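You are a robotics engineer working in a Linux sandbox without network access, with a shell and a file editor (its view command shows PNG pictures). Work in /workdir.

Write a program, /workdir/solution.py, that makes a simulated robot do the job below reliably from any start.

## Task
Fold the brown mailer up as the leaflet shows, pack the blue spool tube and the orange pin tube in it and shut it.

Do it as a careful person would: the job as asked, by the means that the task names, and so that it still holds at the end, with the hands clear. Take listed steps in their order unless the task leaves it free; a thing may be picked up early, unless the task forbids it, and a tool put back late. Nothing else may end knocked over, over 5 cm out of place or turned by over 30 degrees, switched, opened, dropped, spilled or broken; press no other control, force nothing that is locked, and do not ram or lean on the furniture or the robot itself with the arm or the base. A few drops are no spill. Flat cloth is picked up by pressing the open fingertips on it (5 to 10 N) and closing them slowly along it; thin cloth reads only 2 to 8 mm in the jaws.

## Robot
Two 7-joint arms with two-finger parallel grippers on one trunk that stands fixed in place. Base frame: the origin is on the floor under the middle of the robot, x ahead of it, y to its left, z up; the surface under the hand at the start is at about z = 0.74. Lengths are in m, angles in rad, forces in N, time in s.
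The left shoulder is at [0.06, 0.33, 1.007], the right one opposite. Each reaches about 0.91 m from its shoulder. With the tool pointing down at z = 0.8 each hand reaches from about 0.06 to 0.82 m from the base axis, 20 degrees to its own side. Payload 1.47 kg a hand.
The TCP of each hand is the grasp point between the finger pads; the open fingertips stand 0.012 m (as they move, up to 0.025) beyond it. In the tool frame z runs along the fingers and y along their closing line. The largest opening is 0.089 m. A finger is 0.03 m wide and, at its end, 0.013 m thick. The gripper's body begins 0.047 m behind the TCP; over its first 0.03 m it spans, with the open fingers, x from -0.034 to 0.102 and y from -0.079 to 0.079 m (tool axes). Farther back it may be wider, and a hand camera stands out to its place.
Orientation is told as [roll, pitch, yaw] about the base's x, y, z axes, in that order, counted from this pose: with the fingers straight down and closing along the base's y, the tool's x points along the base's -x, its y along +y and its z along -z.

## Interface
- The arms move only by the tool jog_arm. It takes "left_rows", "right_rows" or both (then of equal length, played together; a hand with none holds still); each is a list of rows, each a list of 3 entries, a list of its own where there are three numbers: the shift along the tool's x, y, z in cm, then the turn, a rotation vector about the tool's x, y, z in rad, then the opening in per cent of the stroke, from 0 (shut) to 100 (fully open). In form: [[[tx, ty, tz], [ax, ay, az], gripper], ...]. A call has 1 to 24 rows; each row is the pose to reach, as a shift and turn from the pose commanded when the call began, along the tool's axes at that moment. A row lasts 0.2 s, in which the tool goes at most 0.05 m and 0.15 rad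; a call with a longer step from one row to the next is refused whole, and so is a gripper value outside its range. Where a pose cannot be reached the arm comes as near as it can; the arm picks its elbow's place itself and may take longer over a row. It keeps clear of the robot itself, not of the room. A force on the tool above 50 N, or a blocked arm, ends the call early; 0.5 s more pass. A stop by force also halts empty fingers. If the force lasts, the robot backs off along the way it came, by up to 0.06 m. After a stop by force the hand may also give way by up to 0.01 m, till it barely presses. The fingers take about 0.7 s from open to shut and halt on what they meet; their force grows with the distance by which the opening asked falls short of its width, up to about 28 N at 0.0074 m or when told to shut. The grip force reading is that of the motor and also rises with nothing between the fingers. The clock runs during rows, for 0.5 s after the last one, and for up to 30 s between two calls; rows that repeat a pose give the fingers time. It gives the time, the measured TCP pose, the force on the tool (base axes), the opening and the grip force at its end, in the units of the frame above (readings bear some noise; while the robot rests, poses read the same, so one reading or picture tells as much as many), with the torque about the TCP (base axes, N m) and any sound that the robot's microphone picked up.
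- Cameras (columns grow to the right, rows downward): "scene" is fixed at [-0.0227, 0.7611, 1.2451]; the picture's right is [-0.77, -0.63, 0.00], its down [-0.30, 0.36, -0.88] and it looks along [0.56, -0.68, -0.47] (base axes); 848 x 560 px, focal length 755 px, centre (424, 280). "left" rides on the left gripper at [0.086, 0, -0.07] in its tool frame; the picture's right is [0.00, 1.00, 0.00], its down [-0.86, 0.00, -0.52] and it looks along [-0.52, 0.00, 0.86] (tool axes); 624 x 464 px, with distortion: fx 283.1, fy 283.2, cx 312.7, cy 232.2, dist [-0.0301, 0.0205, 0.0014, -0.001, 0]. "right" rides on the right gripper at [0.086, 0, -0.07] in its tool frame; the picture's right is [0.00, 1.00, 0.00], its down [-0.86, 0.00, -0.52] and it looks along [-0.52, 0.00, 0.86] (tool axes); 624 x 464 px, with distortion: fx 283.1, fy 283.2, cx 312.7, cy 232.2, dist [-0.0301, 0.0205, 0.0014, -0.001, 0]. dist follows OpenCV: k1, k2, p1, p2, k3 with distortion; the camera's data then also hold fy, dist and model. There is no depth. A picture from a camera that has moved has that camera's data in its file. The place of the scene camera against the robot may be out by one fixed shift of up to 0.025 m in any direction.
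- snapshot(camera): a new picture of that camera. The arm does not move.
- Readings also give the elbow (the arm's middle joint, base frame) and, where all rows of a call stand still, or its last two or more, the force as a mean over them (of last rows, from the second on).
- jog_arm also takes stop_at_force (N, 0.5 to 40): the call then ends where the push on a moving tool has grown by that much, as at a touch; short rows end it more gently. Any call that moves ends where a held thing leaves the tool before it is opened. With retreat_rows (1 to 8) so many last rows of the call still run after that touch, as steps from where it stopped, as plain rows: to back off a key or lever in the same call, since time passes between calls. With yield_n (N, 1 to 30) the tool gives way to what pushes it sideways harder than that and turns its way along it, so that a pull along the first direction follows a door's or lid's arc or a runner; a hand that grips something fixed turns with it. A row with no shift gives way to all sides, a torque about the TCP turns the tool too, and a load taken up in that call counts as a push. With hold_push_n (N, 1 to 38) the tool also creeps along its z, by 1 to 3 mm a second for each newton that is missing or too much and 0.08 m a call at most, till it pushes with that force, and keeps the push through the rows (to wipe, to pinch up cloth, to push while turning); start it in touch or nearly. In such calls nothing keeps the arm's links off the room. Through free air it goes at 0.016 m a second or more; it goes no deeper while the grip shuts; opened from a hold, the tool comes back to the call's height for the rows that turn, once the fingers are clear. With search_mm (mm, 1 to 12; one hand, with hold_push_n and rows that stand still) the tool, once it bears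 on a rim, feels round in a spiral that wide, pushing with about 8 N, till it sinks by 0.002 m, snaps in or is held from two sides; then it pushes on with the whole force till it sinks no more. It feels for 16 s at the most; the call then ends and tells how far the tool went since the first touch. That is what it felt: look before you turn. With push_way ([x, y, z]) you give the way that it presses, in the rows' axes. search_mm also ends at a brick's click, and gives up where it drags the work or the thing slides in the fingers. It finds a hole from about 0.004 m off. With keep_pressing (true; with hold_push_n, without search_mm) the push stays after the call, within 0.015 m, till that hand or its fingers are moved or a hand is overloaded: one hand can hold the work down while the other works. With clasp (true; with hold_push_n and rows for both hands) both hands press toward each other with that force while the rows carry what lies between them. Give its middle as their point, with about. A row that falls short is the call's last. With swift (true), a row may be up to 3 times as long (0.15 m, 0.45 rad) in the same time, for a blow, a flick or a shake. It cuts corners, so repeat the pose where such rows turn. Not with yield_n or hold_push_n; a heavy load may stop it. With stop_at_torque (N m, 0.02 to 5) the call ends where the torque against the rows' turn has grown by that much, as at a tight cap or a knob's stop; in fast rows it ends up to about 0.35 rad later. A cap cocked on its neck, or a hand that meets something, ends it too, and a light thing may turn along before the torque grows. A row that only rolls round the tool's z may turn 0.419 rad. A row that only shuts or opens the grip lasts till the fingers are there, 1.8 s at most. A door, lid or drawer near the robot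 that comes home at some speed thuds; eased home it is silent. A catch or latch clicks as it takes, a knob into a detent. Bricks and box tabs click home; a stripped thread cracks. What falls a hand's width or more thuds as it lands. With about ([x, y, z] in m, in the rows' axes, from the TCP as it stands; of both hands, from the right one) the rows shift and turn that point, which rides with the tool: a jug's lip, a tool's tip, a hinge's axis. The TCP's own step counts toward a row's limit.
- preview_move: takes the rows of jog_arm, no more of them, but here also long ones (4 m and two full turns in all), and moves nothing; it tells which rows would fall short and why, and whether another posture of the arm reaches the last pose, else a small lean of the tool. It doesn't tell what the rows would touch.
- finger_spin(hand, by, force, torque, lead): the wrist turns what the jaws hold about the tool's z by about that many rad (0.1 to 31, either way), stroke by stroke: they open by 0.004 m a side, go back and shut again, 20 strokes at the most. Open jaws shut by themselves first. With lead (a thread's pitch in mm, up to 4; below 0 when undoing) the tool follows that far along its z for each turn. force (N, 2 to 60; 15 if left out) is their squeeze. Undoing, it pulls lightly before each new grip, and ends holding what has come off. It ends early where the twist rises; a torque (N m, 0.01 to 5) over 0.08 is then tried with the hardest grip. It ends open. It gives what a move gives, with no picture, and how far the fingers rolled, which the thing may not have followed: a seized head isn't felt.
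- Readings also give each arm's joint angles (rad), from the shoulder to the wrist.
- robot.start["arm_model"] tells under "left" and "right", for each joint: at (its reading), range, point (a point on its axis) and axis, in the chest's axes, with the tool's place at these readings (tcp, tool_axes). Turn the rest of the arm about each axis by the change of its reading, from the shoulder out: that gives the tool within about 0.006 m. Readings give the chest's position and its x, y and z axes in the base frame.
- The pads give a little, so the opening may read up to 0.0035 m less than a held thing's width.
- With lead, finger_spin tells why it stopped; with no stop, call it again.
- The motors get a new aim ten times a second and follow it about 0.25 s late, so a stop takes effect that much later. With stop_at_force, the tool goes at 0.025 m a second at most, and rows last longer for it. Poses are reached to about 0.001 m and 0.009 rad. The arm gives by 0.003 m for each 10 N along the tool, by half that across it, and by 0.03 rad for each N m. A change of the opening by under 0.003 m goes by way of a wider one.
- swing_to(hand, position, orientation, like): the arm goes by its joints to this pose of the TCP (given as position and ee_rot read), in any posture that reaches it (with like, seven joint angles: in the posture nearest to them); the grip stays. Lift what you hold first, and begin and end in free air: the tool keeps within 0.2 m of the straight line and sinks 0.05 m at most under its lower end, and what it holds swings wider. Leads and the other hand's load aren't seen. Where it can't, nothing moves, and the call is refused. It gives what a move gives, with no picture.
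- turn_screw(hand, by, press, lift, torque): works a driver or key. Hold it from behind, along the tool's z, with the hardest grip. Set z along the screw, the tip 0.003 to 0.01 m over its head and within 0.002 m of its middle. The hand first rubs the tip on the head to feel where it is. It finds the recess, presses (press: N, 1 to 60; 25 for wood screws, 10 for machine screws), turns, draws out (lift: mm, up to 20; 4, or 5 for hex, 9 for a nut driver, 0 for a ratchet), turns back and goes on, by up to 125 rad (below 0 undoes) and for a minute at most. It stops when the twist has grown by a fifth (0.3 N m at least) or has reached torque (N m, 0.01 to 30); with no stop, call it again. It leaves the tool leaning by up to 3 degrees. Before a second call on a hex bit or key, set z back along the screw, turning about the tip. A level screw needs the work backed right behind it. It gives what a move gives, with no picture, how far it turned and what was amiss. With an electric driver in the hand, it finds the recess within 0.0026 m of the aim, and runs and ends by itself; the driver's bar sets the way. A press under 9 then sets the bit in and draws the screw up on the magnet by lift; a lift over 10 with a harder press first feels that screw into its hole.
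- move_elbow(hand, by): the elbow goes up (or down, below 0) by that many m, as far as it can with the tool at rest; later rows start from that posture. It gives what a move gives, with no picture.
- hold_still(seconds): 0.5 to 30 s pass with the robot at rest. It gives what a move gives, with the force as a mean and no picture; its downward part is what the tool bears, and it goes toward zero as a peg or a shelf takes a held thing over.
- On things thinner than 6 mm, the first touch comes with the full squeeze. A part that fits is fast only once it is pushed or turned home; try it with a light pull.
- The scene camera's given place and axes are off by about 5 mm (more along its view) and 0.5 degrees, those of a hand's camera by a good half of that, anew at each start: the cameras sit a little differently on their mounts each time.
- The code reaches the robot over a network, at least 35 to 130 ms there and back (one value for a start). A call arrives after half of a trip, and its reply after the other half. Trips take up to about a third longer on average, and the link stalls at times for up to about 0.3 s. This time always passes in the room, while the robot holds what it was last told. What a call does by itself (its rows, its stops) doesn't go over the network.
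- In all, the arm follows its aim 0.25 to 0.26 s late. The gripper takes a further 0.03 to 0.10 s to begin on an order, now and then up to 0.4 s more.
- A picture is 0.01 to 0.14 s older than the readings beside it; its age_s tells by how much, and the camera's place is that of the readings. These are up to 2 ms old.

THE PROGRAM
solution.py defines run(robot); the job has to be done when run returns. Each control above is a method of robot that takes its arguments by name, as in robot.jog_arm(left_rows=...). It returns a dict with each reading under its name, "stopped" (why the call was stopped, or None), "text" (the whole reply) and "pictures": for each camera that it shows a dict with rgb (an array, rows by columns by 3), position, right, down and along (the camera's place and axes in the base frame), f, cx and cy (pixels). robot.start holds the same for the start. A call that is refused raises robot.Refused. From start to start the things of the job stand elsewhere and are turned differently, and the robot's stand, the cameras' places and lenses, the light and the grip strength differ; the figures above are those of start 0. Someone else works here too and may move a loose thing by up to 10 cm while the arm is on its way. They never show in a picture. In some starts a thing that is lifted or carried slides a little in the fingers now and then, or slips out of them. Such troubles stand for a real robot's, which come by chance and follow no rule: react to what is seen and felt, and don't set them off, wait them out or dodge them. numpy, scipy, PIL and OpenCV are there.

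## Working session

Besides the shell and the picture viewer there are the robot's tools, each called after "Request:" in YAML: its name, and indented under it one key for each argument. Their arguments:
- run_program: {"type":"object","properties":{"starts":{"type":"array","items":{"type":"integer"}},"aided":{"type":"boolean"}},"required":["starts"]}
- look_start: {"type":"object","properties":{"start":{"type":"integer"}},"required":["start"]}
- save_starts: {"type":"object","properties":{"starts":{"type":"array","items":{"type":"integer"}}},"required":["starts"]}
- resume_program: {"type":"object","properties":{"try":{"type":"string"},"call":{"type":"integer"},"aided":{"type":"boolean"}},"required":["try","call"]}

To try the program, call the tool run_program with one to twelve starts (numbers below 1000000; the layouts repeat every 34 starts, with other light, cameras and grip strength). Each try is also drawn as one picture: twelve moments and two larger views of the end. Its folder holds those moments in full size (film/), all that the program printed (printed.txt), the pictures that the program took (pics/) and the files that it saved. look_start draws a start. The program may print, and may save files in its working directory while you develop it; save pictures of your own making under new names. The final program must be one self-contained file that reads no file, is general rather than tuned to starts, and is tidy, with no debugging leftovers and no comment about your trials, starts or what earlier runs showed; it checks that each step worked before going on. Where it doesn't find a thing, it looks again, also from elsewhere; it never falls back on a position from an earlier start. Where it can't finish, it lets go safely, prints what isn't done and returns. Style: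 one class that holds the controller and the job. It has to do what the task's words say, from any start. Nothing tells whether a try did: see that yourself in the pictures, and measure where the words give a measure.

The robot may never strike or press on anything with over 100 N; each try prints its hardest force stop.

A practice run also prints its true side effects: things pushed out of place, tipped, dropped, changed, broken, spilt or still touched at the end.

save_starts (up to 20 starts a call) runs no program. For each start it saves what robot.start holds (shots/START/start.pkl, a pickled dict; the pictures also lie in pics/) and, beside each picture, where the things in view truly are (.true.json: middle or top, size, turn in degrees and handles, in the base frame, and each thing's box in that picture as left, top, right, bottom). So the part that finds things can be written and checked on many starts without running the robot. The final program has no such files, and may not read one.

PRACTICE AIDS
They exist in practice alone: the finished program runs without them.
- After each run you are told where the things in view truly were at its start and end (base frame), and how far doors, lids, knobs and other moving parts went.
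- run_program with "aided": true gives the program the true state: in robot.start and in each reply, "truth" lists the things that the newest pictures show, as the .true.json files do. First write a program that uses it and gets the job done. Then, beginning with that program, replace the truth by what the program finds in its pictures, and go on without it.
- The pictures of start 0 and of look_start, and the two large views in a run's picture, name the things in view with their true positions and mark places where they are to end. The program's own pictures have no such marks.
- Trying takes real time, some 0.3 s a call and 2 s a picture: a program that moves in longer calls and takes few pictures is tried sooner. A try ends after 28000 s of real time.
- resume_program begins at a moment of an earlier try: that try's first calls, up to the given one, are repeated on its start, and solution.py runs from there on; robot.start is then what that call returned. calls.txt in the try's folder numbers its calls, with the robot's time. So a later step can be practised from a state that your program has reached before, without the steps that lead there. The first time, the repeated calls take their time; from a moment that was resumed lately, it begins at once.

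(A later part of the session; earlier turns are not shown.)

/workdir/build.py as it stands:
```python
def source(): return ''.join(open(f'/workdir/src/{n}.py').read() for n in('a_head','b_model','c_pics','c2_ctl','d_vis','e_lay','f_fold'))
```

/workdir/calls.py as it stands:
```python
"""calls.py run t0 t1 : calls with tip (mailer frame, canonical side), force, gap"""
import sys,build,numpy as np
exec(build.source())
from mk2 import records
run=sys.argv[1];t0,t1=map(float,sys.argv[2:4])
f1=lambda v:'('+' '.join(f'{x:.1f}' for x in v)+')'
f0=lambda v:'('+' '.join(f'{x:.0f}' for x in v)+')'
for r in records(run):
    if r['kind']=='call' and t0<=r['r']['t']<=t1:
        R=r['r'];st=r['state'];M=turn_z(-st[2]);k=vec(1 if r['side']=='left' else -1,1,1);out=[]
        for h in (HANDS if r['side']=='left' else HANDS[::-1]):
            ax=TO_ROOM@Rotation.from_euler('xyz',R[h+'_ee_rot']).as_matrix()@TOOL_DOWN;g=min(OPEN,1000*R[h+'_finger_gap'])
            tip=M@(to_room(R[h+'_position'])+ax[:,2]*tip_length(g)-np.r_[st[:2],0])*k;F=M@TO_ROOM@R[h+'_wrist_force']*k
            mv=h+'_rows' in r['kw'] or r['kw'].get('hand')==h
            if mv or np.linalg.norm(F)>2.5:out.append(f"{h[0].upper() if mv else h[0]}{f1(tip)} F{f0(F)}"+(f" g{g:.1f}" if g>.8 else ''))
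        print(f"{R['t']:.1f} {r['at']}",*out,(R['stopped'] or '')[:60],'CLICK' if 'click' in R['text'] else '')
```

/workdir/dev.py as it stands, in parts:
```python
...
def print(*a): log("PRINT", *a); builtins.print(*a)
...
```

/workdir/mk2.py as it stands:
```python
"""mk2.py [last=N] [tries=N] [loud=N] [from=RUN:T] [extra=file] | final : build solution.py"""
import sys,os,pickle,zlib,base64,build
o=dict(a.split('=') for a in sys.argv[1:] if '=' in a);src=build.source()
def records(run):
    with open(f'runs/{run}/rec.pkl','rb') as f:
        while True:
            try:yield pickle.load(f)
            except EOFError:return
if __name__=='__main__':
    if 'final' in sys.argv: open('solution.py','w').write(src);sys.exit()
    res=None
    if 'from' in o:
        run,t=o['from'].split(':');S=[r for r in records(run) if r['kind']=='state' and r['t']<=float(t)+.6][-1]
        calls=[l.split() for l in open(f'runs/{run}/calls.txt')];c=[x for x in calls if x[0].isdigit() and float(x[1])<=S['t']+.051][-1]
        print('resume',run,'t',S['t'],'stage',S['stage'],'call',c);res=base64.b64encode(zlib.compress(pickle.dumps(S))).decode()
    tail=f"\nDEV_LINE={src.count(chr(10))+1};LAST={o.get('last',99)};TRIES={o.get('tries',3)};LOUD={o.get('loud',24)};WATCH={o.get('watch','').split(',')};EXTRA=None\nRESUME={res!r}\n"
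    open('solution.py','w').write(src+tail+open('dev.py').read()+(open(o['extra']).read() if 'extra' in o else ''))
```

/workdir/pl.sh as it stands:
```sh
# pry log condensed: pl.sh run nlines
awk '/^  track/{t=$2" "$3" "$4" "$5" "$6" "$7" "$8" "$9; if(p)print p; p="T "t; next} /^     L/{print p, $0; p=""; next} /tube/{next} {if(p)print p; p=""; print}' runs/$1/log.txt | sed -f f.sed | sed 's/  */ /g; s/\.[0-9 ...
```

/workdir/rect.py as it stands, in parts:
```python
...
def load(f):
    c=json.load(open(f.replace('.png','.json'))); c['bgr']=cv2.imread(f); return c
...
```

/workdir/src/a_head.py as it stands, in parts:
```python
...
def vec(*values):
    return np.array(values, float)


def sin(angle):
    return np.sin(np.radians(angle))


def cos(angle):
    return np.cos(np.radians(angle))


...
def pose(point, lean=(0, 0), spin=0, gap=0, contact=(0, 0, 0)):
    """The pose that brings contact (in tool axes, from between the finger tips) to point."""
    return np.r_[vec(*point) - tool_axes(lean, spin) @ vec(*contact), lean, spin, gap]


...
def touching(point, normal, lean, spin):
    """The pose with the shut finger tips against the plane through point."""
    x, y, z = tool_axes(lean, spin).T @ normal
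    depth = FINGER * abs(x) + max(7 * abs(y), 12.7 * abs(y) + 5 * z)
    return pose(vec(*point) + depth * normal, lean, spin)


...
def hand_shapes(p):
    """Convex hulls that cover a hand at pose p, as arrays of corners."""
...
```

Request:
run_program:
  starts: [0,14,22]
  aided: true

```text
start 0: the program ran to its end; ended at 184 s after 136 calls; force stops 1, the hardest at 50 N; side effects: none; picture: runs/060_start0/film.png
truly, at the start (base frame, m): brown mailer middle [0.44, 0.126, 0.742], turned -102.0 degrees; blue spool tube middle [0.382, 0.394, 0.753], turned 134.0 degrees; brown mailer inside top [0.444, 0.125, 0.743], turned -102.0 degrees; orange pin tube middle [0.481, -0.125, 0.753], turned 177.0 degrees; brown mailer left inner wall middle [0.478, 0.305, 0.742], turned to 0.1 degrees (shut 90.0, open 0.0); brown mailer left wall top middle [0.471, 0.273, 0.742], turned to -0.2 degrees (shut 90.0, open 0.0); brown mailer right inner wall middle [0.403, -0.053, 0.742], turned to 0.1 degrees (shut 90.0, open 0.0); brown mailer left outer wall middle [0.464, 0.241, 0.742], turned to -0.4 degrees (shut 90.0, open 0.0); brown mailer right wall top middle [0.409, -0.022, 0.742], turned to 0.1 degrees (shut 90.0, open 0.0); brown mailer right back ear middle [0.496, 0.004, 0.742], turned to 0.8 degrees (shut 90.0, open 0.0); brown mailer right outer wall middle [0.416, 0.01, 0.741], turned to 0.4 degrees (shut 90.0, open 0.0); brown mailer left front ear middle [0.384, 0.247, 0.742], turned to -0.0 degrees (shut 90.0, open 0.0); brown mailer left back ear middle [0.54, 0.215, 0.742], turned to -0.0 degrees (shut 90.0, open 0.0); brown mailer right lid wing middle [0.577, -0.004, 0.742], turned to 0.5 degrees (shut 90.0, open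 0.0); brown mailer right front ear middle [0.34, 0.037, 0.742], turned to 0.6 degrees (shut 90.0, open 0.0); brown mailer back wall middle [0.52, 0.109, 0.742], turned to -0.0 degrees (shut 90.0, open 0.0)
truly, at the end (base frame, m): brown mailer middle [0.449, 0.055, 0.742], turned -84.0 degrees; blue spool tube middle [0.431, 0.505, 0.753], turned -180.0 degrees; brown mailer inside top [0.453, 0.055, 0.743], turned -84.0 degrees; orange pin tube middle [0.66, -0.24, 0.753], turned 180.0 degrees; brown mailer right outer wall middle [0.462, -0.063, 0.742], turned to 0.0 degrees (shut 90.0, open 0.0); brown mailer right wall top middle [0.465, -0.095, 0.741], turned to -0.1 degrees (shut 90.0, open 0.0); brown mailer right inner wall middle [0.469, -0.127, 0.742], turned to 0.2 degrees (shut 90.0, open 0.0); brown mailer right back ear middle [0.54, -0.044, 0.742], turned to 0.7 degrees (shut 90.0, open 0.0); brown mailer right front ear middle [0.382, -0.061, 0.742], turned to 0.5 degrees (shut 90.0, open 0.0); brown mailer right lid wing middle [0.619, -0.026, 0.743], turned to 0.8 degrees (shut 90.0, open 0.0); brown mailer back wall middle [0.53, 0.063, 0.742], turned to 0.4 degrees (shut 90.0, open 0.0); leaflet middle [0.758, 0.047, 0.873], turned -84.0 degrees; brown mailer front wall middle [0.369, 0.046, 0.742], turned to 0.3 degrees (shut 90.0, open 0.0); brown mailer lid middle [0.609, 0.072, 0.743], turned to 0.7 degrees (shut 90.0, open 0.0); brown mailer left back ear middle [0.517, 0.17, 0.742], turned to -0.0 degrees (shut 90.0, open 0.0); brown mailer left outer wall middle [0.436, 0.172, 0.742], turned to -0.1 degrees (shut 90.0, open 0.0)
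truly, parts that move: brown mailer left inner wall turns from 90 (shut) to 0 (open) degrees: 0.1 at the start, 0.1 to 0.3 on the way, 0.2 at the end; brown mailer left wall top turns from 90 (shut) to 0 (open) degrees: -0.2 at the start, -0.3 to -0 on the way, -0.1 at the end; brown mailer right inner wall turns from 90 (shut) to 0 (open) degrees: 0.1 at the start, -1.5 to 3.1 on the way, 0.2 at the end; brown mailer left outer wall turns from 90 (shut) to 0 (open) degrees: -0.4 at the start, -0.6 to 0.2 on the way, -0.1 at the end; brown mailer right wall top turns from 90 (shut) to 0 (open) degrees: 0.1 at the start, -2.9 to 0.1 on the way, -0.1 at the end; brown mailer right back ear turns from 90 (shut) to 0 (open) degrees: 0.8 at the start, 0.6 to 1.1 on the way, 0.7 at the end; brown mailer right outer wall turns from 90 (shut) to 0 (open) degrees: 0.4 at the start, -0.2 to 3.2 on the way, 0 at the end; brown mailer left front ear turns from 90 (shut) to 0 (open) degrees: -0 at the start, -0 to 0.1 on the way, 0.1 at the end
Stopped: enough. Not done: lay out the blank.

start 14: the program ran to its end; ended at 95 s after 64 calls; force stops 0; side effects: none; picture: runs/060_start14/film.png
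truly, at the start (base frame, m): brown mailer middle [0.492, -0.027, 0.742], turned -88.0 degrees; blue spool tube middle [0.482, 0.264, 0.753], turned 66.0 degrees; brown mailer inside top [0.496, -0.027, 0.744], turned -88.0 degrees; orange pin tube middle [0.416, -0.441, 0.753], turned 117.0 degrees; brown mailer left inner wall middle [0.485, 0.155, 0.742], turned to 0.1 degrees (shut 90.0, open 0.0); brown mailer left wall top middle [0.487, 0.123, 0.742], turned to 0.1 degrees (shut 90.0, open 0.0); brown mailer left front ear middle [0.409, 0.077, 0.742], turned to 1.2 degrees (shut 90.0, open 0.0); brown mailer left outer wall middle [0.488, 0.09, 0.742], turned to 0.8 degrees (shut 90.0, open 0.0); brown mailer left back ear middle [0.568, 0.083, 0.742], turned to 0.6 degrees (shut 90.0, open 0.0); brown mailer front wall middle [0.412, -0.031, 0.742], turned to -0.0 degrees (shut 90.0, open 0.0); brown mailer left lid wing middle [0.649, 0.077, 0.742], turned to 0.6 degrees (shut 90.0, open 0.0); brown mailer back wall middle [0.574, -0.024, 0.742], turned to -0.0 degrees (shut 90.0, open 0.0); brown mailer right front ear middle [0.417, -0.138, 0.743], turned to -0.0 degrees (shut 90.0, open 0.0); brown mailer right inner wall middle [0.5, -0.21, 0.744], turned to -0.0 degrees (shut 90.0, open 0.0); brown mailer right wall top middle [0.498, -0.178, 0.743], turned to -0.1 degrees (shut 90.0, open 0.0); brown mailer right outer wall middle [0.497, -0.145, 0.743], turned to -0.4 degrees (shut 90.0, open 0.0)
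truly, at the end (base frame, m): brown mailer middle [0.507, -0.05, 0.742], turned -83.0 degrees; blue spool tube middle [0.477, 0.425, 0.753], turned -179.0 degrees; brown mailer inside top [0.511, -0.049, 0.744], turned -83.0 degrees; orange pin tube middle [0.416, -0.441, 0.753], turned 117.0 degrees; brown mailer right back ear middle [0.599, -0.146, 0.743], turned to -0.0 degrees (shut 90.0, open 0.0); brown mailer right wall top middle [0.526, -0.199, 0.744], turned to -0.1 degrees (shut 90.0, open 0.0); brown mailer right outer wall middle [0.521, -0.167, 0.743], turned to -0.4 degrees (shut 90.0, open 0.0); brown mailer right inner wall middle [0.53, -0.231, 0.744], turned to -0.1 degrees (shut 90.0, open 0.0); brown mailer right lid wing middle [0.678, -0.127, 0.743], turned to -0.0 degrees (shut 90.0, open 0.0); leaflet middle [0.841, -0.066, 0.873], turned -83.0 degrees; brown mailer right front ear middle [0.441, -0.166, 0.744], turned to -0.0 degrees (shut 90.0, open 0.0); brown mailer back wall middle [0.587, -0.039, 0.742], turned to -0.0 degrees (shut 90.0, open 0.0); brown mailer lid middle [0.666, -0.03, 0.742], turned to -0.0 degrees (shut 90.0, open 0.0); brown mailer front wall middle [0.427, -0.06, 0.742], turned to -0.0 degrees (shut 90.0, open 0.0); brown mailer tuck flap middle [0.741, -0.02, 0.743], turned to 1.4 degrees (shut 90.0, open 0.0); brown mailer left back ear middle [0.572, 0.067, 0.742], turned to 0.6 degrees (shut 90.0, open 0.0)
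truly, parts that move: brown mailer left inner wall turns from 90 (shut) to 0 (open) degrees: 0.1 at the start, 0.1 to 0.1 on the way, 0.1 at the end; brown mailer left wall top turns from 90 (shut) to 0 (open) degrees: 0.1 at the start, 0.1 to 0.1 on the way, 0.1 at the end; brown mailer left front ear turns from 90 (shut) to 0 (open) degrees: 1.2 at the start, 1.2 to 1.2 on the way, 1.2 at the end; brown mailer left outer wall turns from 90 (shut) to 0 (open) degrees: 0.8 at the start, 0.6 to 0.8 on the way, 0.6 at the end; brown mailer left back ear turns from 90 (shut) to 0 (open) degrees: 0.6 at the start, 0.6 to 0.6 on the way, 0.6 at the end; brown mailer front wall turns from 90 (shut) to 0 (open) degrees: -0 at the start, -0 to -0 on the way, -0 at the end; brown mailer left lid wing turns from 90 (shut) to 0 (open) degrees: 0.6 at the start, 0.6 to 0.6 on the way, 0.6 at the end; brown mailer back wall turns from 90 (shut) to 0 (open) degrees: -0 at the start, -0 to -0 on the way, -0 at the end
Stopped: enough. Not done: lay out the blank.

start 22: the program ran to its end; ended at 201 s after 166 calls; force stops 3, the hardest at 50 N; side effects: none; picture: runs/060_start22/film.png
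truly, at the start (base frame, m): brown mailer middle [0.474, 0.183, 0.742], turned -119.0 degrees; blue spool tube middle [0.413, 0.409, 0.753], turned -59.0 degrees; brown mailer inside top [0.477, 0.181, 0.744], turned -119.0 degrees; orange pin tube middle [0.483, -0.335, 0.753], turned -20.0 degrees; brown mailer right back ear middle [0.491, 0.051, 0.742], turned to 0.9 degrees (shut 90.0, open 0.0); brown mailer right lid wing middle [0.566, 0.019, 0.742], turned to 0.6 degrees (shut 90.0, open 0.0); brown mailer right inner wall middle [0.385, 0.023, 0.742], turned to 0.1 degrees (shut 90.0, open 0.0); brown mailer right wall top middle [0.4, 0.051, 0.742], turned to 0.1 degrees (shut 90.0, open 0.0); brown mailer right outer wall middle [0.416, 0.08, 0.742], turned to 0.7 degrees (shut 90.0, open 0.0); brown mailer back wall middle [0.545, 0.144, 0.742], turned to -0.0 degrees (shut 90.0, open 0.0); brown mailer lid middle [0.614, 0.105, 0.743], turned to 0.2 degrees (shut 90.0, open 0.0); brown mailer right front ear middle [0.352, 0.128, 0.742], turned to 0.8 degrees (shut 90.0, open 0.0); brown mailer tuck flap middle [0.68, 0.069, 0.744], turned to 1.7 degrees (shut 90.0, open 0.0); brown mailer front wall middle [0.403, 0.222, 0.742], turned to -0.0 degrees (shut 90.0, open 0.0); leaflet middle [0.782, 0.045, 0.873], turned -101.0 degrees; brown mailer left front ear middle [0.456, 0.316, 0.743], turned to -0.0 degrees (shut 90.0, open 0.0)
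truly, at the end (base frame, m): brown mailer middle [0.47, 0.129, 0.742], turned -93.0 degrees; blue spool tube middle [0.644, 0.556, 0.753], turned 0.0 degrees; brown mailer inside top [0.474, 0.129, 0.743], turned -93.0 degrees; orange pin tube middle [0.482, -0.346, 0.753], turned 0.0 degrees; brown mailer right lid wing middle [0.625, 0.024, 0.743], turned to 0.9 degrees (shut 90.0, open 0.0); brown mailer right back ear middle [0.544, 0.018, 0.742], turned to 0.7 degrees (shut 90.0, open 0.0); leaflet middle [0.773, 0.071, 0.873], turned -93.0 degrees; brown mailer right inner wall middle [0.461, -0.053, 0.742], turned to 0.2 degrees (shut 90.0, open 0.0); brown mailer right wall top middle [0.463, -0.021, 0.742], turned to -0.1 degrees (shut 90.0, open 0.0); brown mailer right outer wall middle [0.464, 0.012, 0.742], turned to -0.2 degrees (shut 90.0, open 0.0); brown mailer lid middle [0.63, 0.122, 0.743], turned to 0.7 degrees (shut 90.0, open 0.0); brown mailer left inner wall middle [0.478, 0.312, 0.742], turned to 0.2 degrees (shut 90.0, open 0.0); brown mailer back wall middle [0.551, 0.126, 0.742], turned to 0.4 degrees (shut 90.0, open 0.0); brown mailer right front ear middle [0.385, 0.026, 0.742], turned to 0.5 degrees (shut 90.0, open 0.0); brown mailer left wall top middle [0.476, 0.28, 0.742], turned to -0.1 degrees (shut 90.0, open 0.0); brown mailer left lid wing middle [0.634, 0.22, 0.743], turned to -0.0 degrees (shut 90.0, open 0.0)
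truly, parts that move: brown mailer right back ear turns from 90 (shut) to 0 (open) degrees: 0.9 at the start, 0.7 to 1.2 on the way, 0.7 at the end; brown mailer right lid wing turns from 90 (shut) to 0 (open) degrees: 0.6 at the start, 0.6 to 1.1 on the way, 0.9 at the end; brown mailer right inner wall turns from 90 (shut) to 0 (open) degrees: 0.1 at the start, -2.7 to 4.5 on the way, 0.2 at the end; brown mailer right wall top turns from 90 (shut) to 0 (open) degrees: 0.1 at the start, -3.1 to 0.6 on the way, -0.1 at the end; brown mailer right outer wall turns from 90 (shut) to 0 (open) degrees: 0.7 at the start, -1.5 to 5.5 on the way, -0.2 at the end; brown mailer back wall turns from 90 (shut) to 0 (open) degrees: -0 at the start, -1.7 to 0.5 on the way, 0.4 at the end; brown mailer lid turns from 90 (shut) to 0 (open) degrees: 0.2 at the start, -0 to 1.1 on the way, 0.7 at the end; brown mailer right front ear turns from 90 (shut) to 0 (open) degrees: 0.8 at the start, 0.4 to 1.1 on the way, 0.5 at the end
Stopped: enough. Not done: lay out the blank.
```

```bash
cd /workdir; for s in 0 14 22; do echo "#### $s"; sh pl.sh 060_start$s 70; done
```

```text
#### 0
== 0 find the things t=0 real=0
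 survey 20 (-124 453 -11) err(0 -1 0) sh0.93
 edge 297 sides [-655. 485.] home [-40. 375 0. ] mounts (-0 1 -0 0 -0 0) (-0 0 -1 -0 0 0) (-14 -0 6 0 0 0)
== 1 lay out the blank t=20 real=39
> park l 20
> park l 44
> lay_out l 64
PRY (1, np.float64(244.077144850207)) (-245 685 170 655) sunk 42
T 72 (-92 466 -3) err(0 -1 -0) sh0.86 L (-34 771 -3) foot 211 rel 0 lF(-0 0 0) (73 36 111 -99) rF(-1 -1 2) (193 207 24 69)
T 80 (-91 466 -3) err(0 -1 0) sh0.85 L (-34 771 -3) foot 211 rel -0 lF(0 2 5) (166 66 2 -90) rF(0 1 0) (192 206 24 69)
T 86 (-96 462 -4) err(0 -1 -0) sh0.85 L (-34 769 -3) foot 213 rel 1 lF(1 7 6) (167 64 3 -88) rF(1 -6 5) (192 214 25 70)
T 89 (-102 460 -5) err(-0 -2 0) sh0.85 L (-34 769 -3) foot 215 rel 3 lF(-2 2 11) (167 61 4 -88) rF(-0 -3 4) (192 222 25 72)
T 93 (-100 461 -5) err(-0 -1 -0) sh0.86 L (-34 769 -3) foot 214 rel 2 lF(-0 -0 7) (165 48 4 -90) rF(-1 -2 2) (192 219 24 71)
 survey 120 (-89 464 -2) err(0 -1 0) sh0.93
 edge 292 sides [-655. 485.] home [-40. 370 0. ] mounts (-0 1 -0 0 -0 0) (-0 0 -2 -0 0 0) (-16 -1 7 0 0 0)
T 120 (-89 464 -2) err(0 -1 0) sh0.93 L (-34 769 -3) foot 210 rel -0 old lF(-0 0 -0) (-151 8 220 93) rF(0 -1 -1) (149 22 220 93)
> lay_out l 120
PRY (1, np.float64(263.98850259986887)) (-245 684 185 665) sunk 46
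T 132 (-73 476 0) err(-0 -1 -0) sh0.85 L (-35 784 1) foot 210 rel 0 lF(0 0 -1) (83 49 111 -93) rF(0 1 0) (181 193 25 67)
T 142 (-71 477 1) err(-0 -1 -0) sh0.85 L (-35 785 1) foot 211 rel 0 lF(-1 3 6) (164 65 2 -90) rF(0 0 1) (181 192 23 67)
T 146 (-64 467 1) err(-0 -1 -0) sh0.83 L (-34 777 2) foot 212 rel 0 lF(-1 2 5) (159 65 2 -91) rF(0 -1 1) (178 199 24 66)
T 150 (-64 461 1) err(0 -1 -0) tilt1 L (-36 772 3) foot 213 rel 1 lF(1 5 7) (159 65 2 -90) rF(-1 -2 2) (177 205 24 66)
T 153 (-68 456 0) err(0 -0 -0) tilt1 L (-37 770 4) foot 215 rel 4 lF(1 6 3) (158 65 2 -89) rF(-0 -5 5) (177 215 25 67)
T 157 (-72 450 -0) err(-0 -1 -0) tilt1 L (-39 767 5) foot 217 rel 5 lF(1 5 6) (159 66 2 -89) rF(1 -5 5) (177 222 24 68)
T 161 (-76 444 -1) err(1 0 -0) sh0.82 L (-44 761 5) foot 217 rel 6 lF(1 4 6) (158 65 2 -89) rF(-0 -2 2) (177 232 24 69)
T 164 (-80 437 -1) err(0 -1 -0) sh0.86 L (-45 756 5) foot 219 rel 6 lF(0 7 7) (158 65 2 -90) rF(-1 -6 4) (181 237 24 69)
T 168 (-87 433 -3) err(-0 -1 0) tilt1 L (-47 755 6) foot 222 rel 9 lF(-0 5 6) (158 66 2 -88) rF(-0 -5 4) (180 247 25 71)
 170 pry:1049 lF(1 4 2) g0 rF(-0 -2 2) g0 row 1 (left hand): 50 N 
 SETBACK row 1 (left hand): 50 N 
T 177 (-54 447 6) err(0 -1 0) sh0.80 L (-47 758 6) foot 211 rel -0 lF(0 0 0) (132 24 146 -97) rF(-1 0 -1) (210 192 149 62)
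> lay_out l 177
PRINT Stopped: enough. Not done: lay out the blank.
== end t=184 real=312
#### 14
== 0 find the things t=0 real=0
 survey 15 (28 492 2) err(1 -0 0) tilt1 sh0.92
 edge 347 sides [-565. 625.] home [-40. 412. 0.] mounts (-0 1 2 -0 -0 -0) (-0 -0 2 0 -0 0) (-7 2 -10 -0 -0 0)
== 1 lay out the blank t=15 real=24
> park l 15
> lay_out l 40
PRY (1, np.float64(265.5371624386386)) (-130 721 285 744) sunk 22
T 49 (46 503 6) err(0 -0 0) tilt1 L (67 841 7) foot 236 rel 1 lF(-1 0 0) (81 49 111 -94) rF(0 -0 0) (182 220 24 67)
 52 pry:1031 lF(-0 -1 -1) g0 rF(1 -1 0) g0 left hand out of reach, approached as far as the arm can: row 4 (row 4: the arm is stretched; short by 0.022 m and 0 rad)
 SETBACK out of reach
 55 back_off:697 lF(0 -0 -0) g0 rF(0 -1 0) g0 left hand out of reach, approached as far as the arm can: row 1 (row 1: the arm is stretched; short by 0.024 m and 0 rad)
 58 back_off:697 lF(1 0 -1) g0 rF(1 0 0) g0 left hand out of reach, approached as far as the arm can: row 1 (row 1: the arm is stretched; short by 0.02 m and 0 rad)
T 64 (48 504 6) err(0 -1 -0) tilt1 L (67 841 7) foot 235 rel 0 lF(-0 1 0) (142 60 158 -90) rF(1 -1 -1) (211 205 149 66)
> lay_out l 64
PRY (1, np.float64(265.3632974525796)) (-130 721 285 744) sunk 36
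T 72 (48 504 6) err(0 -1 -0) tilt1 L (67 841 7) foot 235 rel 0 lF(-0 0 1) (96 66 111 -90) rF(-0 0 -0) (183 217 25 66)
 74 pry:1031 lF(-1 -0 0) g0 rF(-0 -0 -0) g0 left hand out of reach, approached as far as the arm can: row 4 (row 4: the arm is stretched; short by 0.023 m and 0 rad)
 SETBACK out of reach
 77 back_off:697 lF(1 0 0) g0 rF(0 -0 -0) g0 left hand out of reach, approached as far as the arm can: row 1 (row 1: the arm is stretched; short by 0.017 m and 0 rad)
 80 back_off:697 lF(1 -0 -0) g0 rF(-0 -1 -0) g0 left hand out of reach, approached as far as the arm can: row 1 (row 1: the arm is stretched; short by 0.012 m and 0 rad)
T 86 (50 506 7) err(0 -1 0) tilt1 L (66 841 7) foot 234 rel -0 lF(-0 -0 -0) (139 60 167 -91) rF(-0 -0 0) (211 203 150 66)
> lay_out l 86
 89 back_off:696 lF(0 -0 0) g0 rF(1 0 0) g0 left hand out of reach, approached as far as the arm can: row 3 (row 3: the arm is stretched; short by 0.01 m and 0 rad)
 91 back_off:696 lF(0 -0 0) g0 rF(0 -0 -0) g0 left hand out of reach, approached as far as the arm can: row 4 (row 4: the arm is stretched; short by 0.01 m and 0 rad)
 92 back_off:696 lF(-0 1 0) g0 rF(0 1 -0) g0 left hand out of reach, approached as far as the arm can: row 4 (row 4: the arm is stretched; short by 0.01 m and 0 rad)
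PRINT Stopped: enough. Not done: lay out the blank.
== end t=94 real=113
#### 22
== 0 find the things t=0 real=0
 survey 16 (-183 482 -29) err(-0 0 0) tilt1 sh0.93
 edge 347 sides [-615. 590.] home [-40. 400. 0.] mounts (-0 1 1 -0 -0 -0) (0 1 -0 0 0 -0) (6 0 -2 0 -0 0)
== 1 lay out the blank t=16 real=35
> park l 16
> park l 40
> lay_out l 58
PRY (1, np.float64(203.4669237728657)) (-265 726 140 653) sunk 39
T 67 (-122 490 -13) err(-1 0 -0) sh0.86 L (-51 792 -10) foot 213 rel 3 lF(0 -0 1) (53 16 112 -106) rF(0 -1 2) (173 219 24 73)
T 77 (-121 490 -13) err(-2 1 0) tilt1 L (-51 792 -10) foot 213 rel 3 lF(-0 5 4) (163 63 1 -90) rF(1 -6 6) (174 219 25 73)
T 81 (-126 488 -14) err(-1 0 0) tilt1 L (-52 792 -10) foot 216 rel 5 lF(1 4 4) (161 63 2 -89) rF(0 -3 2) (172 226 23 75)
T 84 (-133 487 -16) err(-1 0 0) sh0.85 L (-53 791 -10) foot 218 rel 6 lF(1 9 3) (162 63 2 -88) rF(2 -8 7) (171 233 24 76)
T 88 (-140 487 -18) err(-1 0 -0) tilt1 L (-54 791 -10) foot 220 rel 8 lF(0 7 6) (162 64 1 -88) rF(-1 -5 7) (169 242 24 78)
T 92 (-150 487 -20) err(-1 0 0) tilt1 L (-54 791 -10) foot 223 rel 10 lF(0 5 6) (163 64 1 -88) rF(0 -6 4) (169 251 24 80)
 94 pry:1049 lF(2 4 2) g0 rF(-2 -2 1) g0 row 1 (left hand): 50 N 
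 SETBACK row 1 (left hand): 50 N 
 95 back_off:696 lF(-1 -0 0) g0 rF(0 -0 -0) g0 row 3 (left hand): 50 N 
T 102 (-103 492 -8) err(-0 1 0) sh0.81 L (-54 793 -9) foot 208 rel -0 lF(-0 1 -0) (123 9 149 -102) rF(0 0 -0) (201 189 151 69)
> lay_out l 102
PRY (1, np.float64(217.8632847773087)) (-265 726 140 653) sunk 58
T 110 (-104 492 -8) err(-1 1 0) sh0.84 L (-54 793 -9) foot 209 rel -0 lF(1 0 -0) (98 66 112 -90) rF(0 0 0) (172 200 23 69)
T 119 (-104 491 -8) err(-1 0 0) sh0.85 L (-54 793 -9) foot 209 rel -0 lF(-0 3 4) (166 68 2 -90) rF(1 -1 -0) (173 200 25 69)
T 123 (-106 490 -9) err(-1 0 0) sh0.83 L (-54 792 -9) foot 209 rel -0 lF(-1 4 6) (165 63 2 -90) rF(0 0 -0) (173 204 23 69)
T 126 (-110 486 -10) err(-1 0 0) tilt1 L (-54 789 -9) foot 211 rel 1 lF(-1 4 5) (164 64 2 -88) rF(0 -3 2) (171 212 25 71)
T 130 (-118 486 -12) err(-1 0 0) tilt1 L (-54 790 -9) foot 214 rel 3 lF(1 7 2) (165 63 2 -88) rF(1 -6 8) (171 220 25 72)
T 133 (-125 486 -14) err(-1 0 0) sh0.86 L (-55 790 -9) foot 216 rel 5 lF(1 7 5) (165 62 2 -88) rF(-0 -5 7) (171 227 23 74)
T 137 (-128 482 -15) err(-1 1 -0) sh0.85 L (-56 787 -8) foot 217 rel 7 lF(0 8 6) (160 63 1 -89) rF(1 -7 7) (169 234 24 75)
T 140 (-134 480 -16) err(-1 0 0) tilt1 L (-58 786 -8) foot 219 rel 9 lF(-1 7 5) (159 63 2 -89) rF(0 -8 7) (168 242 25 77)
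T 144 (-140 478 -18) err(-0 0 -0) tilt1 L (-58 785 -8) foot 222 rel 10 lF(-0 8 5) (159 63 2 -89) rF(-2 -9 8) (167 249 25 78)
T 148 (-147 476 -20) err(-1 1 0) tilt1 L (-59 784 -7) foot 226 rel 13 lF(-0 6 8) (158 63 2 -88) rF(-0 -7 7) (164 260 24 80)
T 151 (-157 477 -22) err(-0 0 0) tilt1 L (-59 785 -7) foot 229 rel 16 lF(-0 5 4) (163 64 2 -87) rF(-1 -4 4) (163 271 23 83)
T 155 (-170 472 -21) err(0 0 0) tilt1 L (-62 781 -6) foot 230 rel 16 lF(-0 4 5) (169 61 2 -91) rF(-1 -3 4) (177 278 23 82)
T 159 (-181 459 -18) err(-0 0 -0) tilt1 L (-69 772 -3) foot 230 rel 15 lF(-0 9 3) (172 62 2 -93) rF(2 -7 10) (200 283 24 78)
T 163 (-158 463 -9) err(-2 0 0) sh0.84 L (-71 773 -3) foot 219 rel 7 lF(0 -0 2) (152 19 5 -99) rF(0 -1 1) (219 241 24 69)
 165 pry:1052 lF(1 -1 3) g0 rF(-0 0 1) g0 row 1 (left hand): 50 N 
 SETBACK row 1 (left hand): 50 N 
T 171 (-146 465 -6) err(-1 -0 0) sh0.79 L (-71 773 -3) foot 215 rel 4 lF(0 0 -1) (145 1 149 -102) rF(-1 0 -0) (248 214 148 66)
> lay_out l 171
> park l 171
PRINT Stopped: enough. Not done: lay out the blank.
== end t=201 real=359
```

```bash
cd /workdir; for r in 059_start0 059_start22 054_start0 054_start22 053_start0 053_start22 052_start0 052_start22; do echo "## $r $(grep -c 'passed its limit' runs/$r/log.txt)"; done; cat x5.py; sh pl.sh 054_start0 40; sh pl.sh 053_start22 50
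```

```text
## 059_start0 0
## 059_start22 0
## 054_start0 60
## 054_start22 0
## 053_start0 0
## 053_start22 0
## 052_start0 1
## 052_start22 0

def EXTRA(s):
    s.move(*(opened(s.pose_of(h), 0) for h in (s.worker, s.helper)))
    s.wait(10)
    s.survey()
    def leaf(tag=""):
        s.view("scene"); L = s.robot.T.get("leaflet"); t = s.true_state()
        if not L: log("no leaflet"); return 237
        c = to_room(L["centre"]); a = L["yaw"] + 90
        foot = c[:2] + turn_z(a)[:2, :2] @ (0, -96.5); rel = turn_z(-t[2])[:2, :2] @ (foot - t[:2]); y = rel[1] - rel[0] * np.tan(np.radians(a - t[2]))
        log(f"  {tag} t{s.robot.t:.0f} L", f0(np.r_[c[:2], a]), "B", f0(t[:3]), "foot %.1f" % y, "rel", a - t[2], "old" * (s.robot.t - s.robot.seen["leaflet"] > .1),
            *(f"{h[0]}F{f0(s.force(h))} {f0(s.in_mailer(s.measured(h))[:3])}" for h in (s.worker, s.helper)))
        return y
    s.side = "left"
    for N, P, spot_y, T in ((16, 16, -75, 45), (26, 26, -20, 45), (36, 36, -20, 100)):
        s.look(*HANDS)
        leaf(f"start N{N}")
        hold = touching((5, spot_y, 3), UP, (12, 0), 0)
        spot = s.in_room(pose((0, 185, 26)))
        way = shoulder(s.worker) - spot[:2]; lean = way / np.linalg.norm(way) * max(20, np.linalg.norm(reaching_lean(s.worker, spot)) + 6)
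        push = pose(spot[:3], lean, 70)
        s.swing(s.worker, moved(push, 0, -10, 90)); s.reach(assist=moved(hold, 40, 0, 100))
        s.jog({s.worker: [push], s.helper: [s.in_room(raised(hold, 10))]}, hold=1)
        t0 = last = s.robot.t; stops = 0; anchor = s.measured(s.helper)[:3]; line = s.measured(s.worker)[:3]; y = 0
        u = turn_z(s.state[2])[:, 1]; v = np.cross(UP, u)
        while s.robot.t < t0 + T:
            a, b = s.measured(s.helper)[:3], s.measured(s.worker)[:3]
            Fh, Fp = s.force(s.helper), s.force(s.worker)
            dh = np.r_[np.clip(0.6 * (anchor - a)[:2], -5, 5), np.clip(0.5 * (Fh[2] - N), -8, 4)]
            step = np.clip(0.7 * (min(P, max(3, 1.1 * Fh[2])) + Fp @ u), -4, 10)
            dp = step * u + np.clip(0.5 * (26 - b[2]), -2, 2) * UP + np.clip(0.5 * (line - b) @ v, -2, 2) * v
            try: s.jog({s.helper: [moved(s.aimed[s.helper], *dh)], s.worker: [moved(s.aimed[s.worker], *dp)]}, speed=4, hold=2 if abs(step) > 2 or abs(dh[2]) > 2 else 8)
            except Setback as e: stops += 1
            if s.robot.t > last + 6:
                last = s.robot.t; y = leaf(f"stops {stops}")
                if y > 275: break
            if (b - line) @ u > 120: break
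        s.resume(); s.jog({h: [s.aimed[h]] for h in HANDS}, hold=1)
        s.jog({s.helper: [raised(s.aimed[s.helper], 20), moved(s.aimed[s.helper], 50, 0, 130)], s.worker: [moved(s.aimed[s.worker], 0, -30, 30), moved(s.aimed[s.worker], -30, -40, 120)]})
        if leaf("end") > 270: break
 survey 32 (-112 456 -8) err(-0 -1 0) sh0.92
 edge 297 sides [-670. 485.] home [-40. 375 0. ] mounts (-0 2 -0 0 -0 0) (-0 0 -1 -0 0 0) (-15 -0 6 0 0 0)
T 40 (-105 458 -7) err(0 -1 -0) sh0.91
no leaflet
 stops 0 t58 L (-32 770 -5) B (-103 470 -6) foot 208 rel 1 lF(1 1 -0) (0 207 26) rF(10 -5 31) (3 -72 6)
 62 ? lF(1 -0 1) g0 rF(-0 -0 1) g0 row 3 (right hand): 50 N 
 stops 1 t65 L (-26 780 -7) B (-103 481 -7) foot 209 rel 0 lF(-3 -8 6) (2 235 28) rF(1 6 9) (4 -71 6)
 stops 1 t72 L (-23 788 -8) B (-101 482 -9) foot 217 rel 1 lF(-3 -10 11) (1 244 29) rF(1 9 1) (6 -70 6)
 74 ? lF(1 -1 1) g0 rF(-0 1 0) g0 row 4 (right hand): 50 N 
 75 ? lF(0 -2 1) g0 rF(-0 0 1) g0 row 4 (right hand): 50 N 
 77 ? lF(-1 -1 2) g0 rF(0 1 1) g0 row 5 (right hand): 50 N 
 79 ? lF(0 -0 0) g0 rF(1 -0 2) g0 row 5 (right hand): 50 N 
 stops 5 t79 L (-28 789 -7) B (-101 487 -9) foot 212 rel 2 lF(0 -0 0) (-1 243 30) rF(1 -0 2) (4 -68 7)
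 81 ? lF(-0 -0 1) g0 rF(-1 0 0) g0 row 5 (right hand): 50 N 
 83 ? lF(-0 0 0) g0 rF(1 -0 4) g0 row 2 (right hand): 50 N 
 stops 7 t86 L (-31 808 -7) B (-102 507 -9) foot 211 rel 2 lF(0 -2 1) (-0 259 26) rF(1 -1 4) (5 -75 4)
 stops 7 t93 L (-25 837 -9) B (-100 539 -9) foot 209 rel 0 lF(-0 -2 2) (0 291 27) rF(6 -1 15) (5 -75 4)
 end t100 L (-20 855 -11) B (-103 560 -11) foot 208 rel 0 lF(-1 -0 0) (-25 268 146) rF(0 -0 -1) (55 -70 125)
T 108 (-103 558 -10) err(-0 -1 0) sh0.95
 start N26 t108 L (-20 855 -11) B (-103 560 -11) foot 208 rel 0 old lF(0 0 -1) (-149 -110 140) rF(-1 -0 1) (180 -87 140)
 REFUSED swing_to ? it found no way there; nothing moved
 129 ? lF(1 0 0) g0 rF(-1 -0 0) g0 row 5 (right hand): 50 N 
 stops 1 t131 L (-9 862 -12) B (-100 568 -12) foot 210 rel 0 lF(0 -0 0) (-0 195 26) rF(-0 -0 14) (4 -16 6)
 134 ? lF(0 -0 0) g0 rF(-0 0 0) g0 row 2 (right hand): 50 N 
 stops 2 t138 L (-8 869 -10) B (-87 572 -10) foot 209 rel 0 lF(-2 -3 3) (0 228 28) rF(0 0 3) (7 -22 6)
 141 ? lF(0 -1 -0) g0 rF(0 1 1) g0 row 5 (right hand): 50 N 
 144 ? lF(1 -1 0) g0 rF(0 -0 1) g0 row 5 (right hand): 50 N 
 stops 4 t146 L (-27 886 -5) B (-81 583 -5) foot 210 rel 0 lF(0 0 0) (2 236 26) rF(3 -2 21) (4 -15 6)
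 148 ? lF(0 -0 1) g0 rF(-1 -0 3) g0 row 5 (right hand): 50 N 
 148 ? lF(-1 0 -0) g0 rF(-0 -0 1) g0 row 2 (right hand): 50 N 
 stops 6 t152 L (-49 903 0) B (-76 598 0) foot 208 rel 0 lF(-0 1 -0) (1 251 28) rF(3 -2 20) (3 -16 6)
 153 ? lF(0 -2 2) g0 rF(-1 0 2) g0 row 3 (right hand): 50 N 
 155 ? lF(1 -2 2) g0 rF(-0 -1 1) g0 row 5 (right hand): 50 N 
 156 ? lF(0 -1 1) g0 rF(0 -0 3) g0 row 4 (right hand): 50 N 
 158 ? lF(0 -3 1) g0 rF(-0 0 1) g0 row 5 (right hand): 50 N 
 stops 10 t158 L (-51 904 0) B (-78 598 0) foot 209 rel 0 lF(0 -3 1) (2 257 31) rF(-0 0 1) (5 -18 7)
 160 ? lF(-1 -1 1) g0 rF(-1 0 -0) g0 row 4 (right hand): 50 N 
 161 ? lF(0 -3 2) g0 rF(1 -1 4) g0 row 5 (right hand): 50 N 
 164 ? lF(0 -2 1) g0 rF(-0 1 2) g0 row 2 (right hand): 50 N 
 165 ? lF(-0 -2 2) g0 rF(0 2 2) g0 row 4 (right hand): 50 N 
 survey 28 (-174 484 -26) err(-1 1 0) tilt1 sh0.93
 edge 347 sides [-615. 590.] home [-40. 400. 0.] mounts (-0 1 1 -0 -0 -0) (0 1 -1 0 -0 -0) (5 0 -2 0 0 0)
T 36 (-167 483 -24) err(-1 0 0) tilt1
 start t36 L (-45 782 -11) B (-165 483 -25) foot 226 rel 14 old rF(0 -0 -1) (-158 -9 141) lF(-0 -0 -1) (172 3 140)
 46 ? lF(0 0 -1) g0 rF(0 0 1) g0 right hand out of reach, approached as far as the arm can: row 3 (row 3: the arm would meet the other arm; short by 0.037 m and 0 rad)
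Traceback (most recent call last):
 File "solution.py", line 1761, in run
 EXTRA(job) if EXTRA else job.run()
 ~~~~~^^^^^
 File "solution.py", line 1787, in EXTRA
 s.jog({s.worker: [s.in_room(raised(hook_, 25)), s.in_room(raised(hook_, 10))]}, hold=1)
 ~~~~~^^^^^^^^^^^^^^^^^^^^^^^^^^^^^^^^^^^^^^^^^^^^^^^^^^^^^^^^^^^^^^^^^^^^^^^^^^^^^^^^^^
 File "solution.py", line 619, in jog
 raise Setback(self.reading["stopped"] or "out of reach")
<run_path>.Setback: out of reach

== end t=46 real=77
```

```bash
cd /workdir; grep -h -o '{[^{]*"leaflet"[^}]*}' shots/0/pics/*.true.json | head -2; python3 - <<'EOF'
import json,glob
for f in glob.glob('shots/0/pics/*.true.json')[:3]:
    d=json.load(open(f)); d=d.get('things',d) if isinstance(d,dict) else d
    for x in d:
        if x['name']=='leaflet': print(x)
EOF
ls runs/060_start0/pics | head -60 | tr '\n' ' '; ls runs/060_start0/film
```

```text
000_left.json 000_left.png 000_right.json 000_right.png 000_scene.json 000_scene.png 004_left.json 004_left.png 005_right.json 005_right.png 006_scene.json 006_scene.png 010_left.json 010_left.png 011_right.json 011_right.png 013_scene.json 013_scene.png 017_left.json 017_left.png 019_left.json 019_left.png 031_left.json 031_left.png 035_right.json 035_right.png 037_right.json 037_right.png 050_right.json 050_right.png 055_left.json 055_left.png 056_scene.json 056_scene.png 063_left.json 063_left.png 064_scene.json 064_scene.png 068_left.json 068_left.png 069_scene.json 069_scene.png 072_left.json 072_left.png 073_scene.json 073_scene.png 076_left.json 076_left.png 077_scene.json 077_scene.png 088_left.json 088_left.png 089_right.json 089_right.png 090_scene.json 090_scene.png 094_left.json 094_left.png 095_right.json 095_right.png 00_0s.png
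01_20s.png
02_34s.png
03_57s.png
04_72s.png
05_90s.png
06_105s.png
07_123s.png
08_141s.png
09_153s.png
10_165s.png
11_184s.png
```

```bash
cd /workdir; ls shots/0/pics; head -c 600 shots/0/pics/*scene.true.json; grep -l leaflet shots/*/pics/*.true.json | head -3; python3 mont.py 2 1 0 runs/060_start0/pics/064_scene.png runs/060_start0/pics/063_left.png runs/060_start0/film/09_153s.png runs/060_start0/pics/088_left.png || cat mont.py
```

```text
000_left.json
000_left.png
000_left.true.json
000_right.json
000_right.png
000_right.true.json
000_scene.json
000_scene.png
000_scene.true.json
{"time_s": 0.0, "things": [{"name": "brown mailer", "centre": [0.44, 0.126, 0.742], "size": [0.176, 0.103, 0.003], "yaw": -102.0, "tilt": 0, "foot_top_z": [0.74, 0.744], "box": [391, 304, 556, 391]}, {"name": "blue spool tube", "centre": [0.382, 0.394, 0.753], "size": [0.11, 0.026, 0.026], "yaw": 134.0, "tilt": 0, "foot_top_z": [0.74, 0.766], "box": [340, 430, 371, 533]}, {"name": "brown mailer inside", "top": [0.444, 0.125, 0.743], "size": [0.132, 0.076], "yaw": -102.0}, {"name": "orange pin tube", "centre": [0.481, -0.125, 0.753], "size": [0.082, 0.026, 0.026], "yaw": 177.0, "tilt": 0, "footshots/22/pics/000_left.true.json
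shots/22/pics/000_right.true.json
shots/22/pics/000_scene.true.json
import sys,cv2,numpy as np
# mont.py cols scale [crop x0,y0,x1,y1|-] files...
cols=int(sys.argv[1]);sc=float(sys.argv[2]);crop=sys.argv[3];fs=sys.argv[4:]
ims=[]
for f in fs:
    a=cv2.imread(f)
    if crop!='-' and a.shape[1]>700:
        x0,y0,x1,y1=map(int,crop.split(','));a=a[y0:y1,x0:x1]
    a=cv2.resize(a,None,fx=sc,fy=sc,interpolation=cv2.INTER_CUBIC if sc>1 else cv2.INTER_AREA)
    a=(255*(a/255.)**0.7).astype('u1')
    cv2.putText(a,f.split('/')[-1][:-4],(3,14),0,0.5,(0,255,255),1);ims.append(a)
h=max(a.shape[0] for a in ims);w=max(a.shape[1] for a in ims)
out=np.zeros((h*((len(ims)+cols-1)//cols),w*cols,3),'u1')
for i,a in enumerate(ims): out[i//cols*h:i//cols*h+a.shape[0],i%cols*w:i%cols*w+a.shape[1]]=a
cv2.imwrite('/workdir/view/m.png',out)Traceback (most recent call last):
  File "/workdir/mont.py", line 8, in <module>
    x0,y0,x1,y1=map(int,crop.split(','));a=a[y0:y1,x0:x1]
    ^^^^^^^^^^^
ValueError: not enough values to unpack (expected 4, got 1)
```

View /workdir/view/m.png

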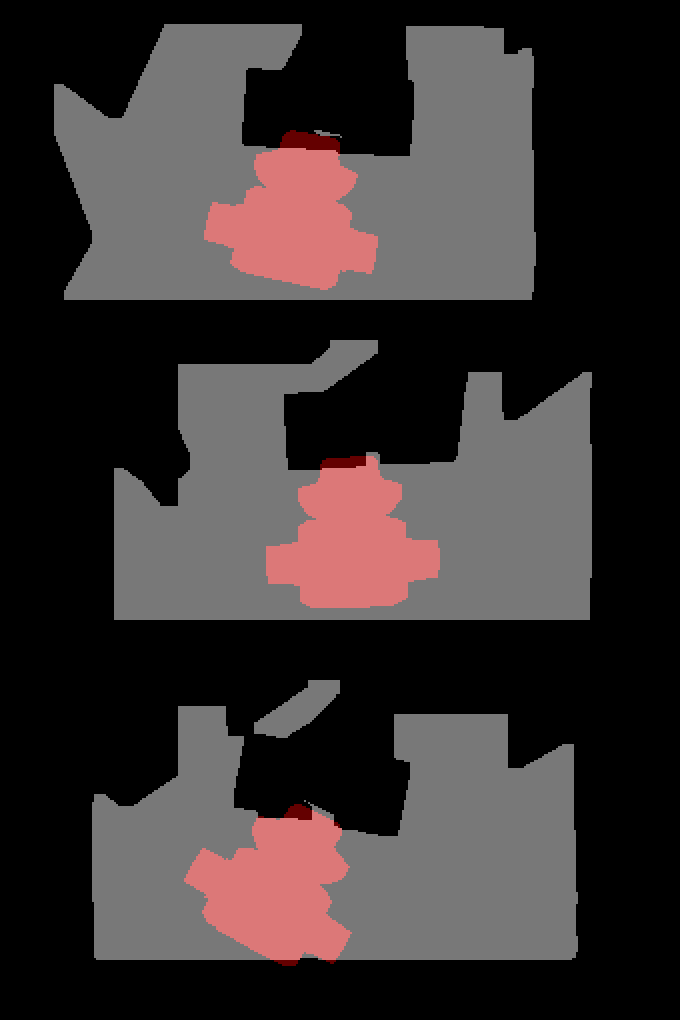

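```bash
cd /workdir; python3 - <<'EOF'
import json,glob
for x in json.load(open('shots/22/pics/000_scene.true.json'))['things']:
    if x['name']=='leaflet': print(x)
EOF
python3 mont.py 2 0.9 - runs/060_start0/pics/064_scene.png runs/060_start0/pics/063_left.png runs/060_start0/film/09_153s.png runs/060_start0/pics/088_left.png
```

```text
{'name': 'leaflet', 'centre': [0.782, 0.045, 0.873], 'size': [0.42, 0.193, 0.265], 'yaw': -101.0, 'tilt': 0, 'foot_top_z': [0.74, 1.005], 'box': [0, 72, 299, 386]}
```

View /workdir/view/m.png

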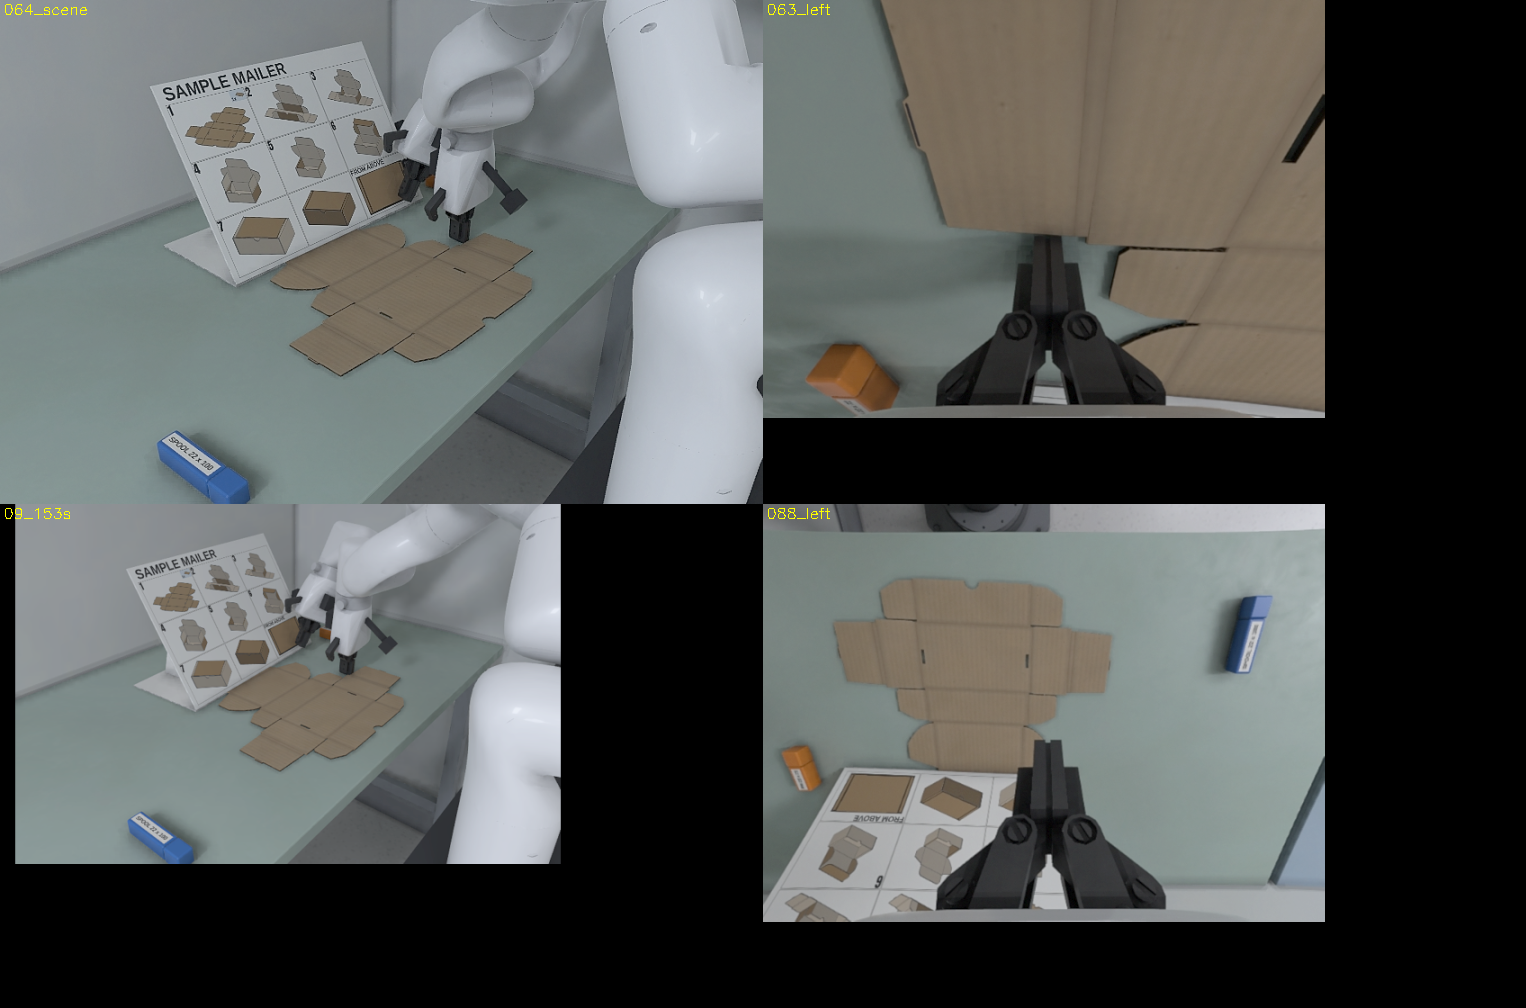

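```bash
cd /workdir; cat > t30.py <<'EOF'
import build
exec(build.source())
n=vec(0,cos(35),-sin(35))
for lean,spin in (((25,-8),70),((18,-12),80),((25,-8),45),((25,-8),30),((25,-14),70),((25,-8),10),((20,-5),0)):
    p=pose((0,3,24),lean,spin)
    print(lean,spin,[round((s@n).max()) for s in hand_shapes(p)], round(((touching((0,0,0),-n,lean,spin)[:3]-p[:3])@-n)))
EOF
python3 t30.py; python3 calls.py 060_start0 118 136 | cut -c1-200
```

```text
(25, -8) 70 [-28, -99, 11, 0, -8, -50, 0, -8, -49] 0
(18, -12) 80 [-31, -102, -2, 0, -9, -48, -1, -11, -60] -1
(25, -8) 45 [-12, -88, 9, -1, -10, -67, 4, -5, -21] 1
(25, -8) 30 [-7, -81, 0, -2, -12, -76, 4, -5, -7] 1
(25, -14) 70 [-33, -103, -2, 0, -10, -52, -1, -10, -57] -1
(25, -8) 10 [-5, -71, -19, -5, -16, -87, 3, -5, 7] 0
(20, -5) 0 [-6, -61, -35, -8, -18, -91, 2, -7, 15] -2
120.0 survey:880 R(158.1 32.6 220.1) F(0 -1 -1)  
125.5 pry:1028 R(186.8 196.2 113.6) F(-0 -0 -1)  
129.4 pry:1028 L(96.5 65.9 111.0) F(0 0 1)  
132.0 pry:1029 R(185.1 215.7 25.3) F(0 1 0)  
135.5 pry:1031 L(165.5 76.5 12.1) F(0 -0 1)  
```

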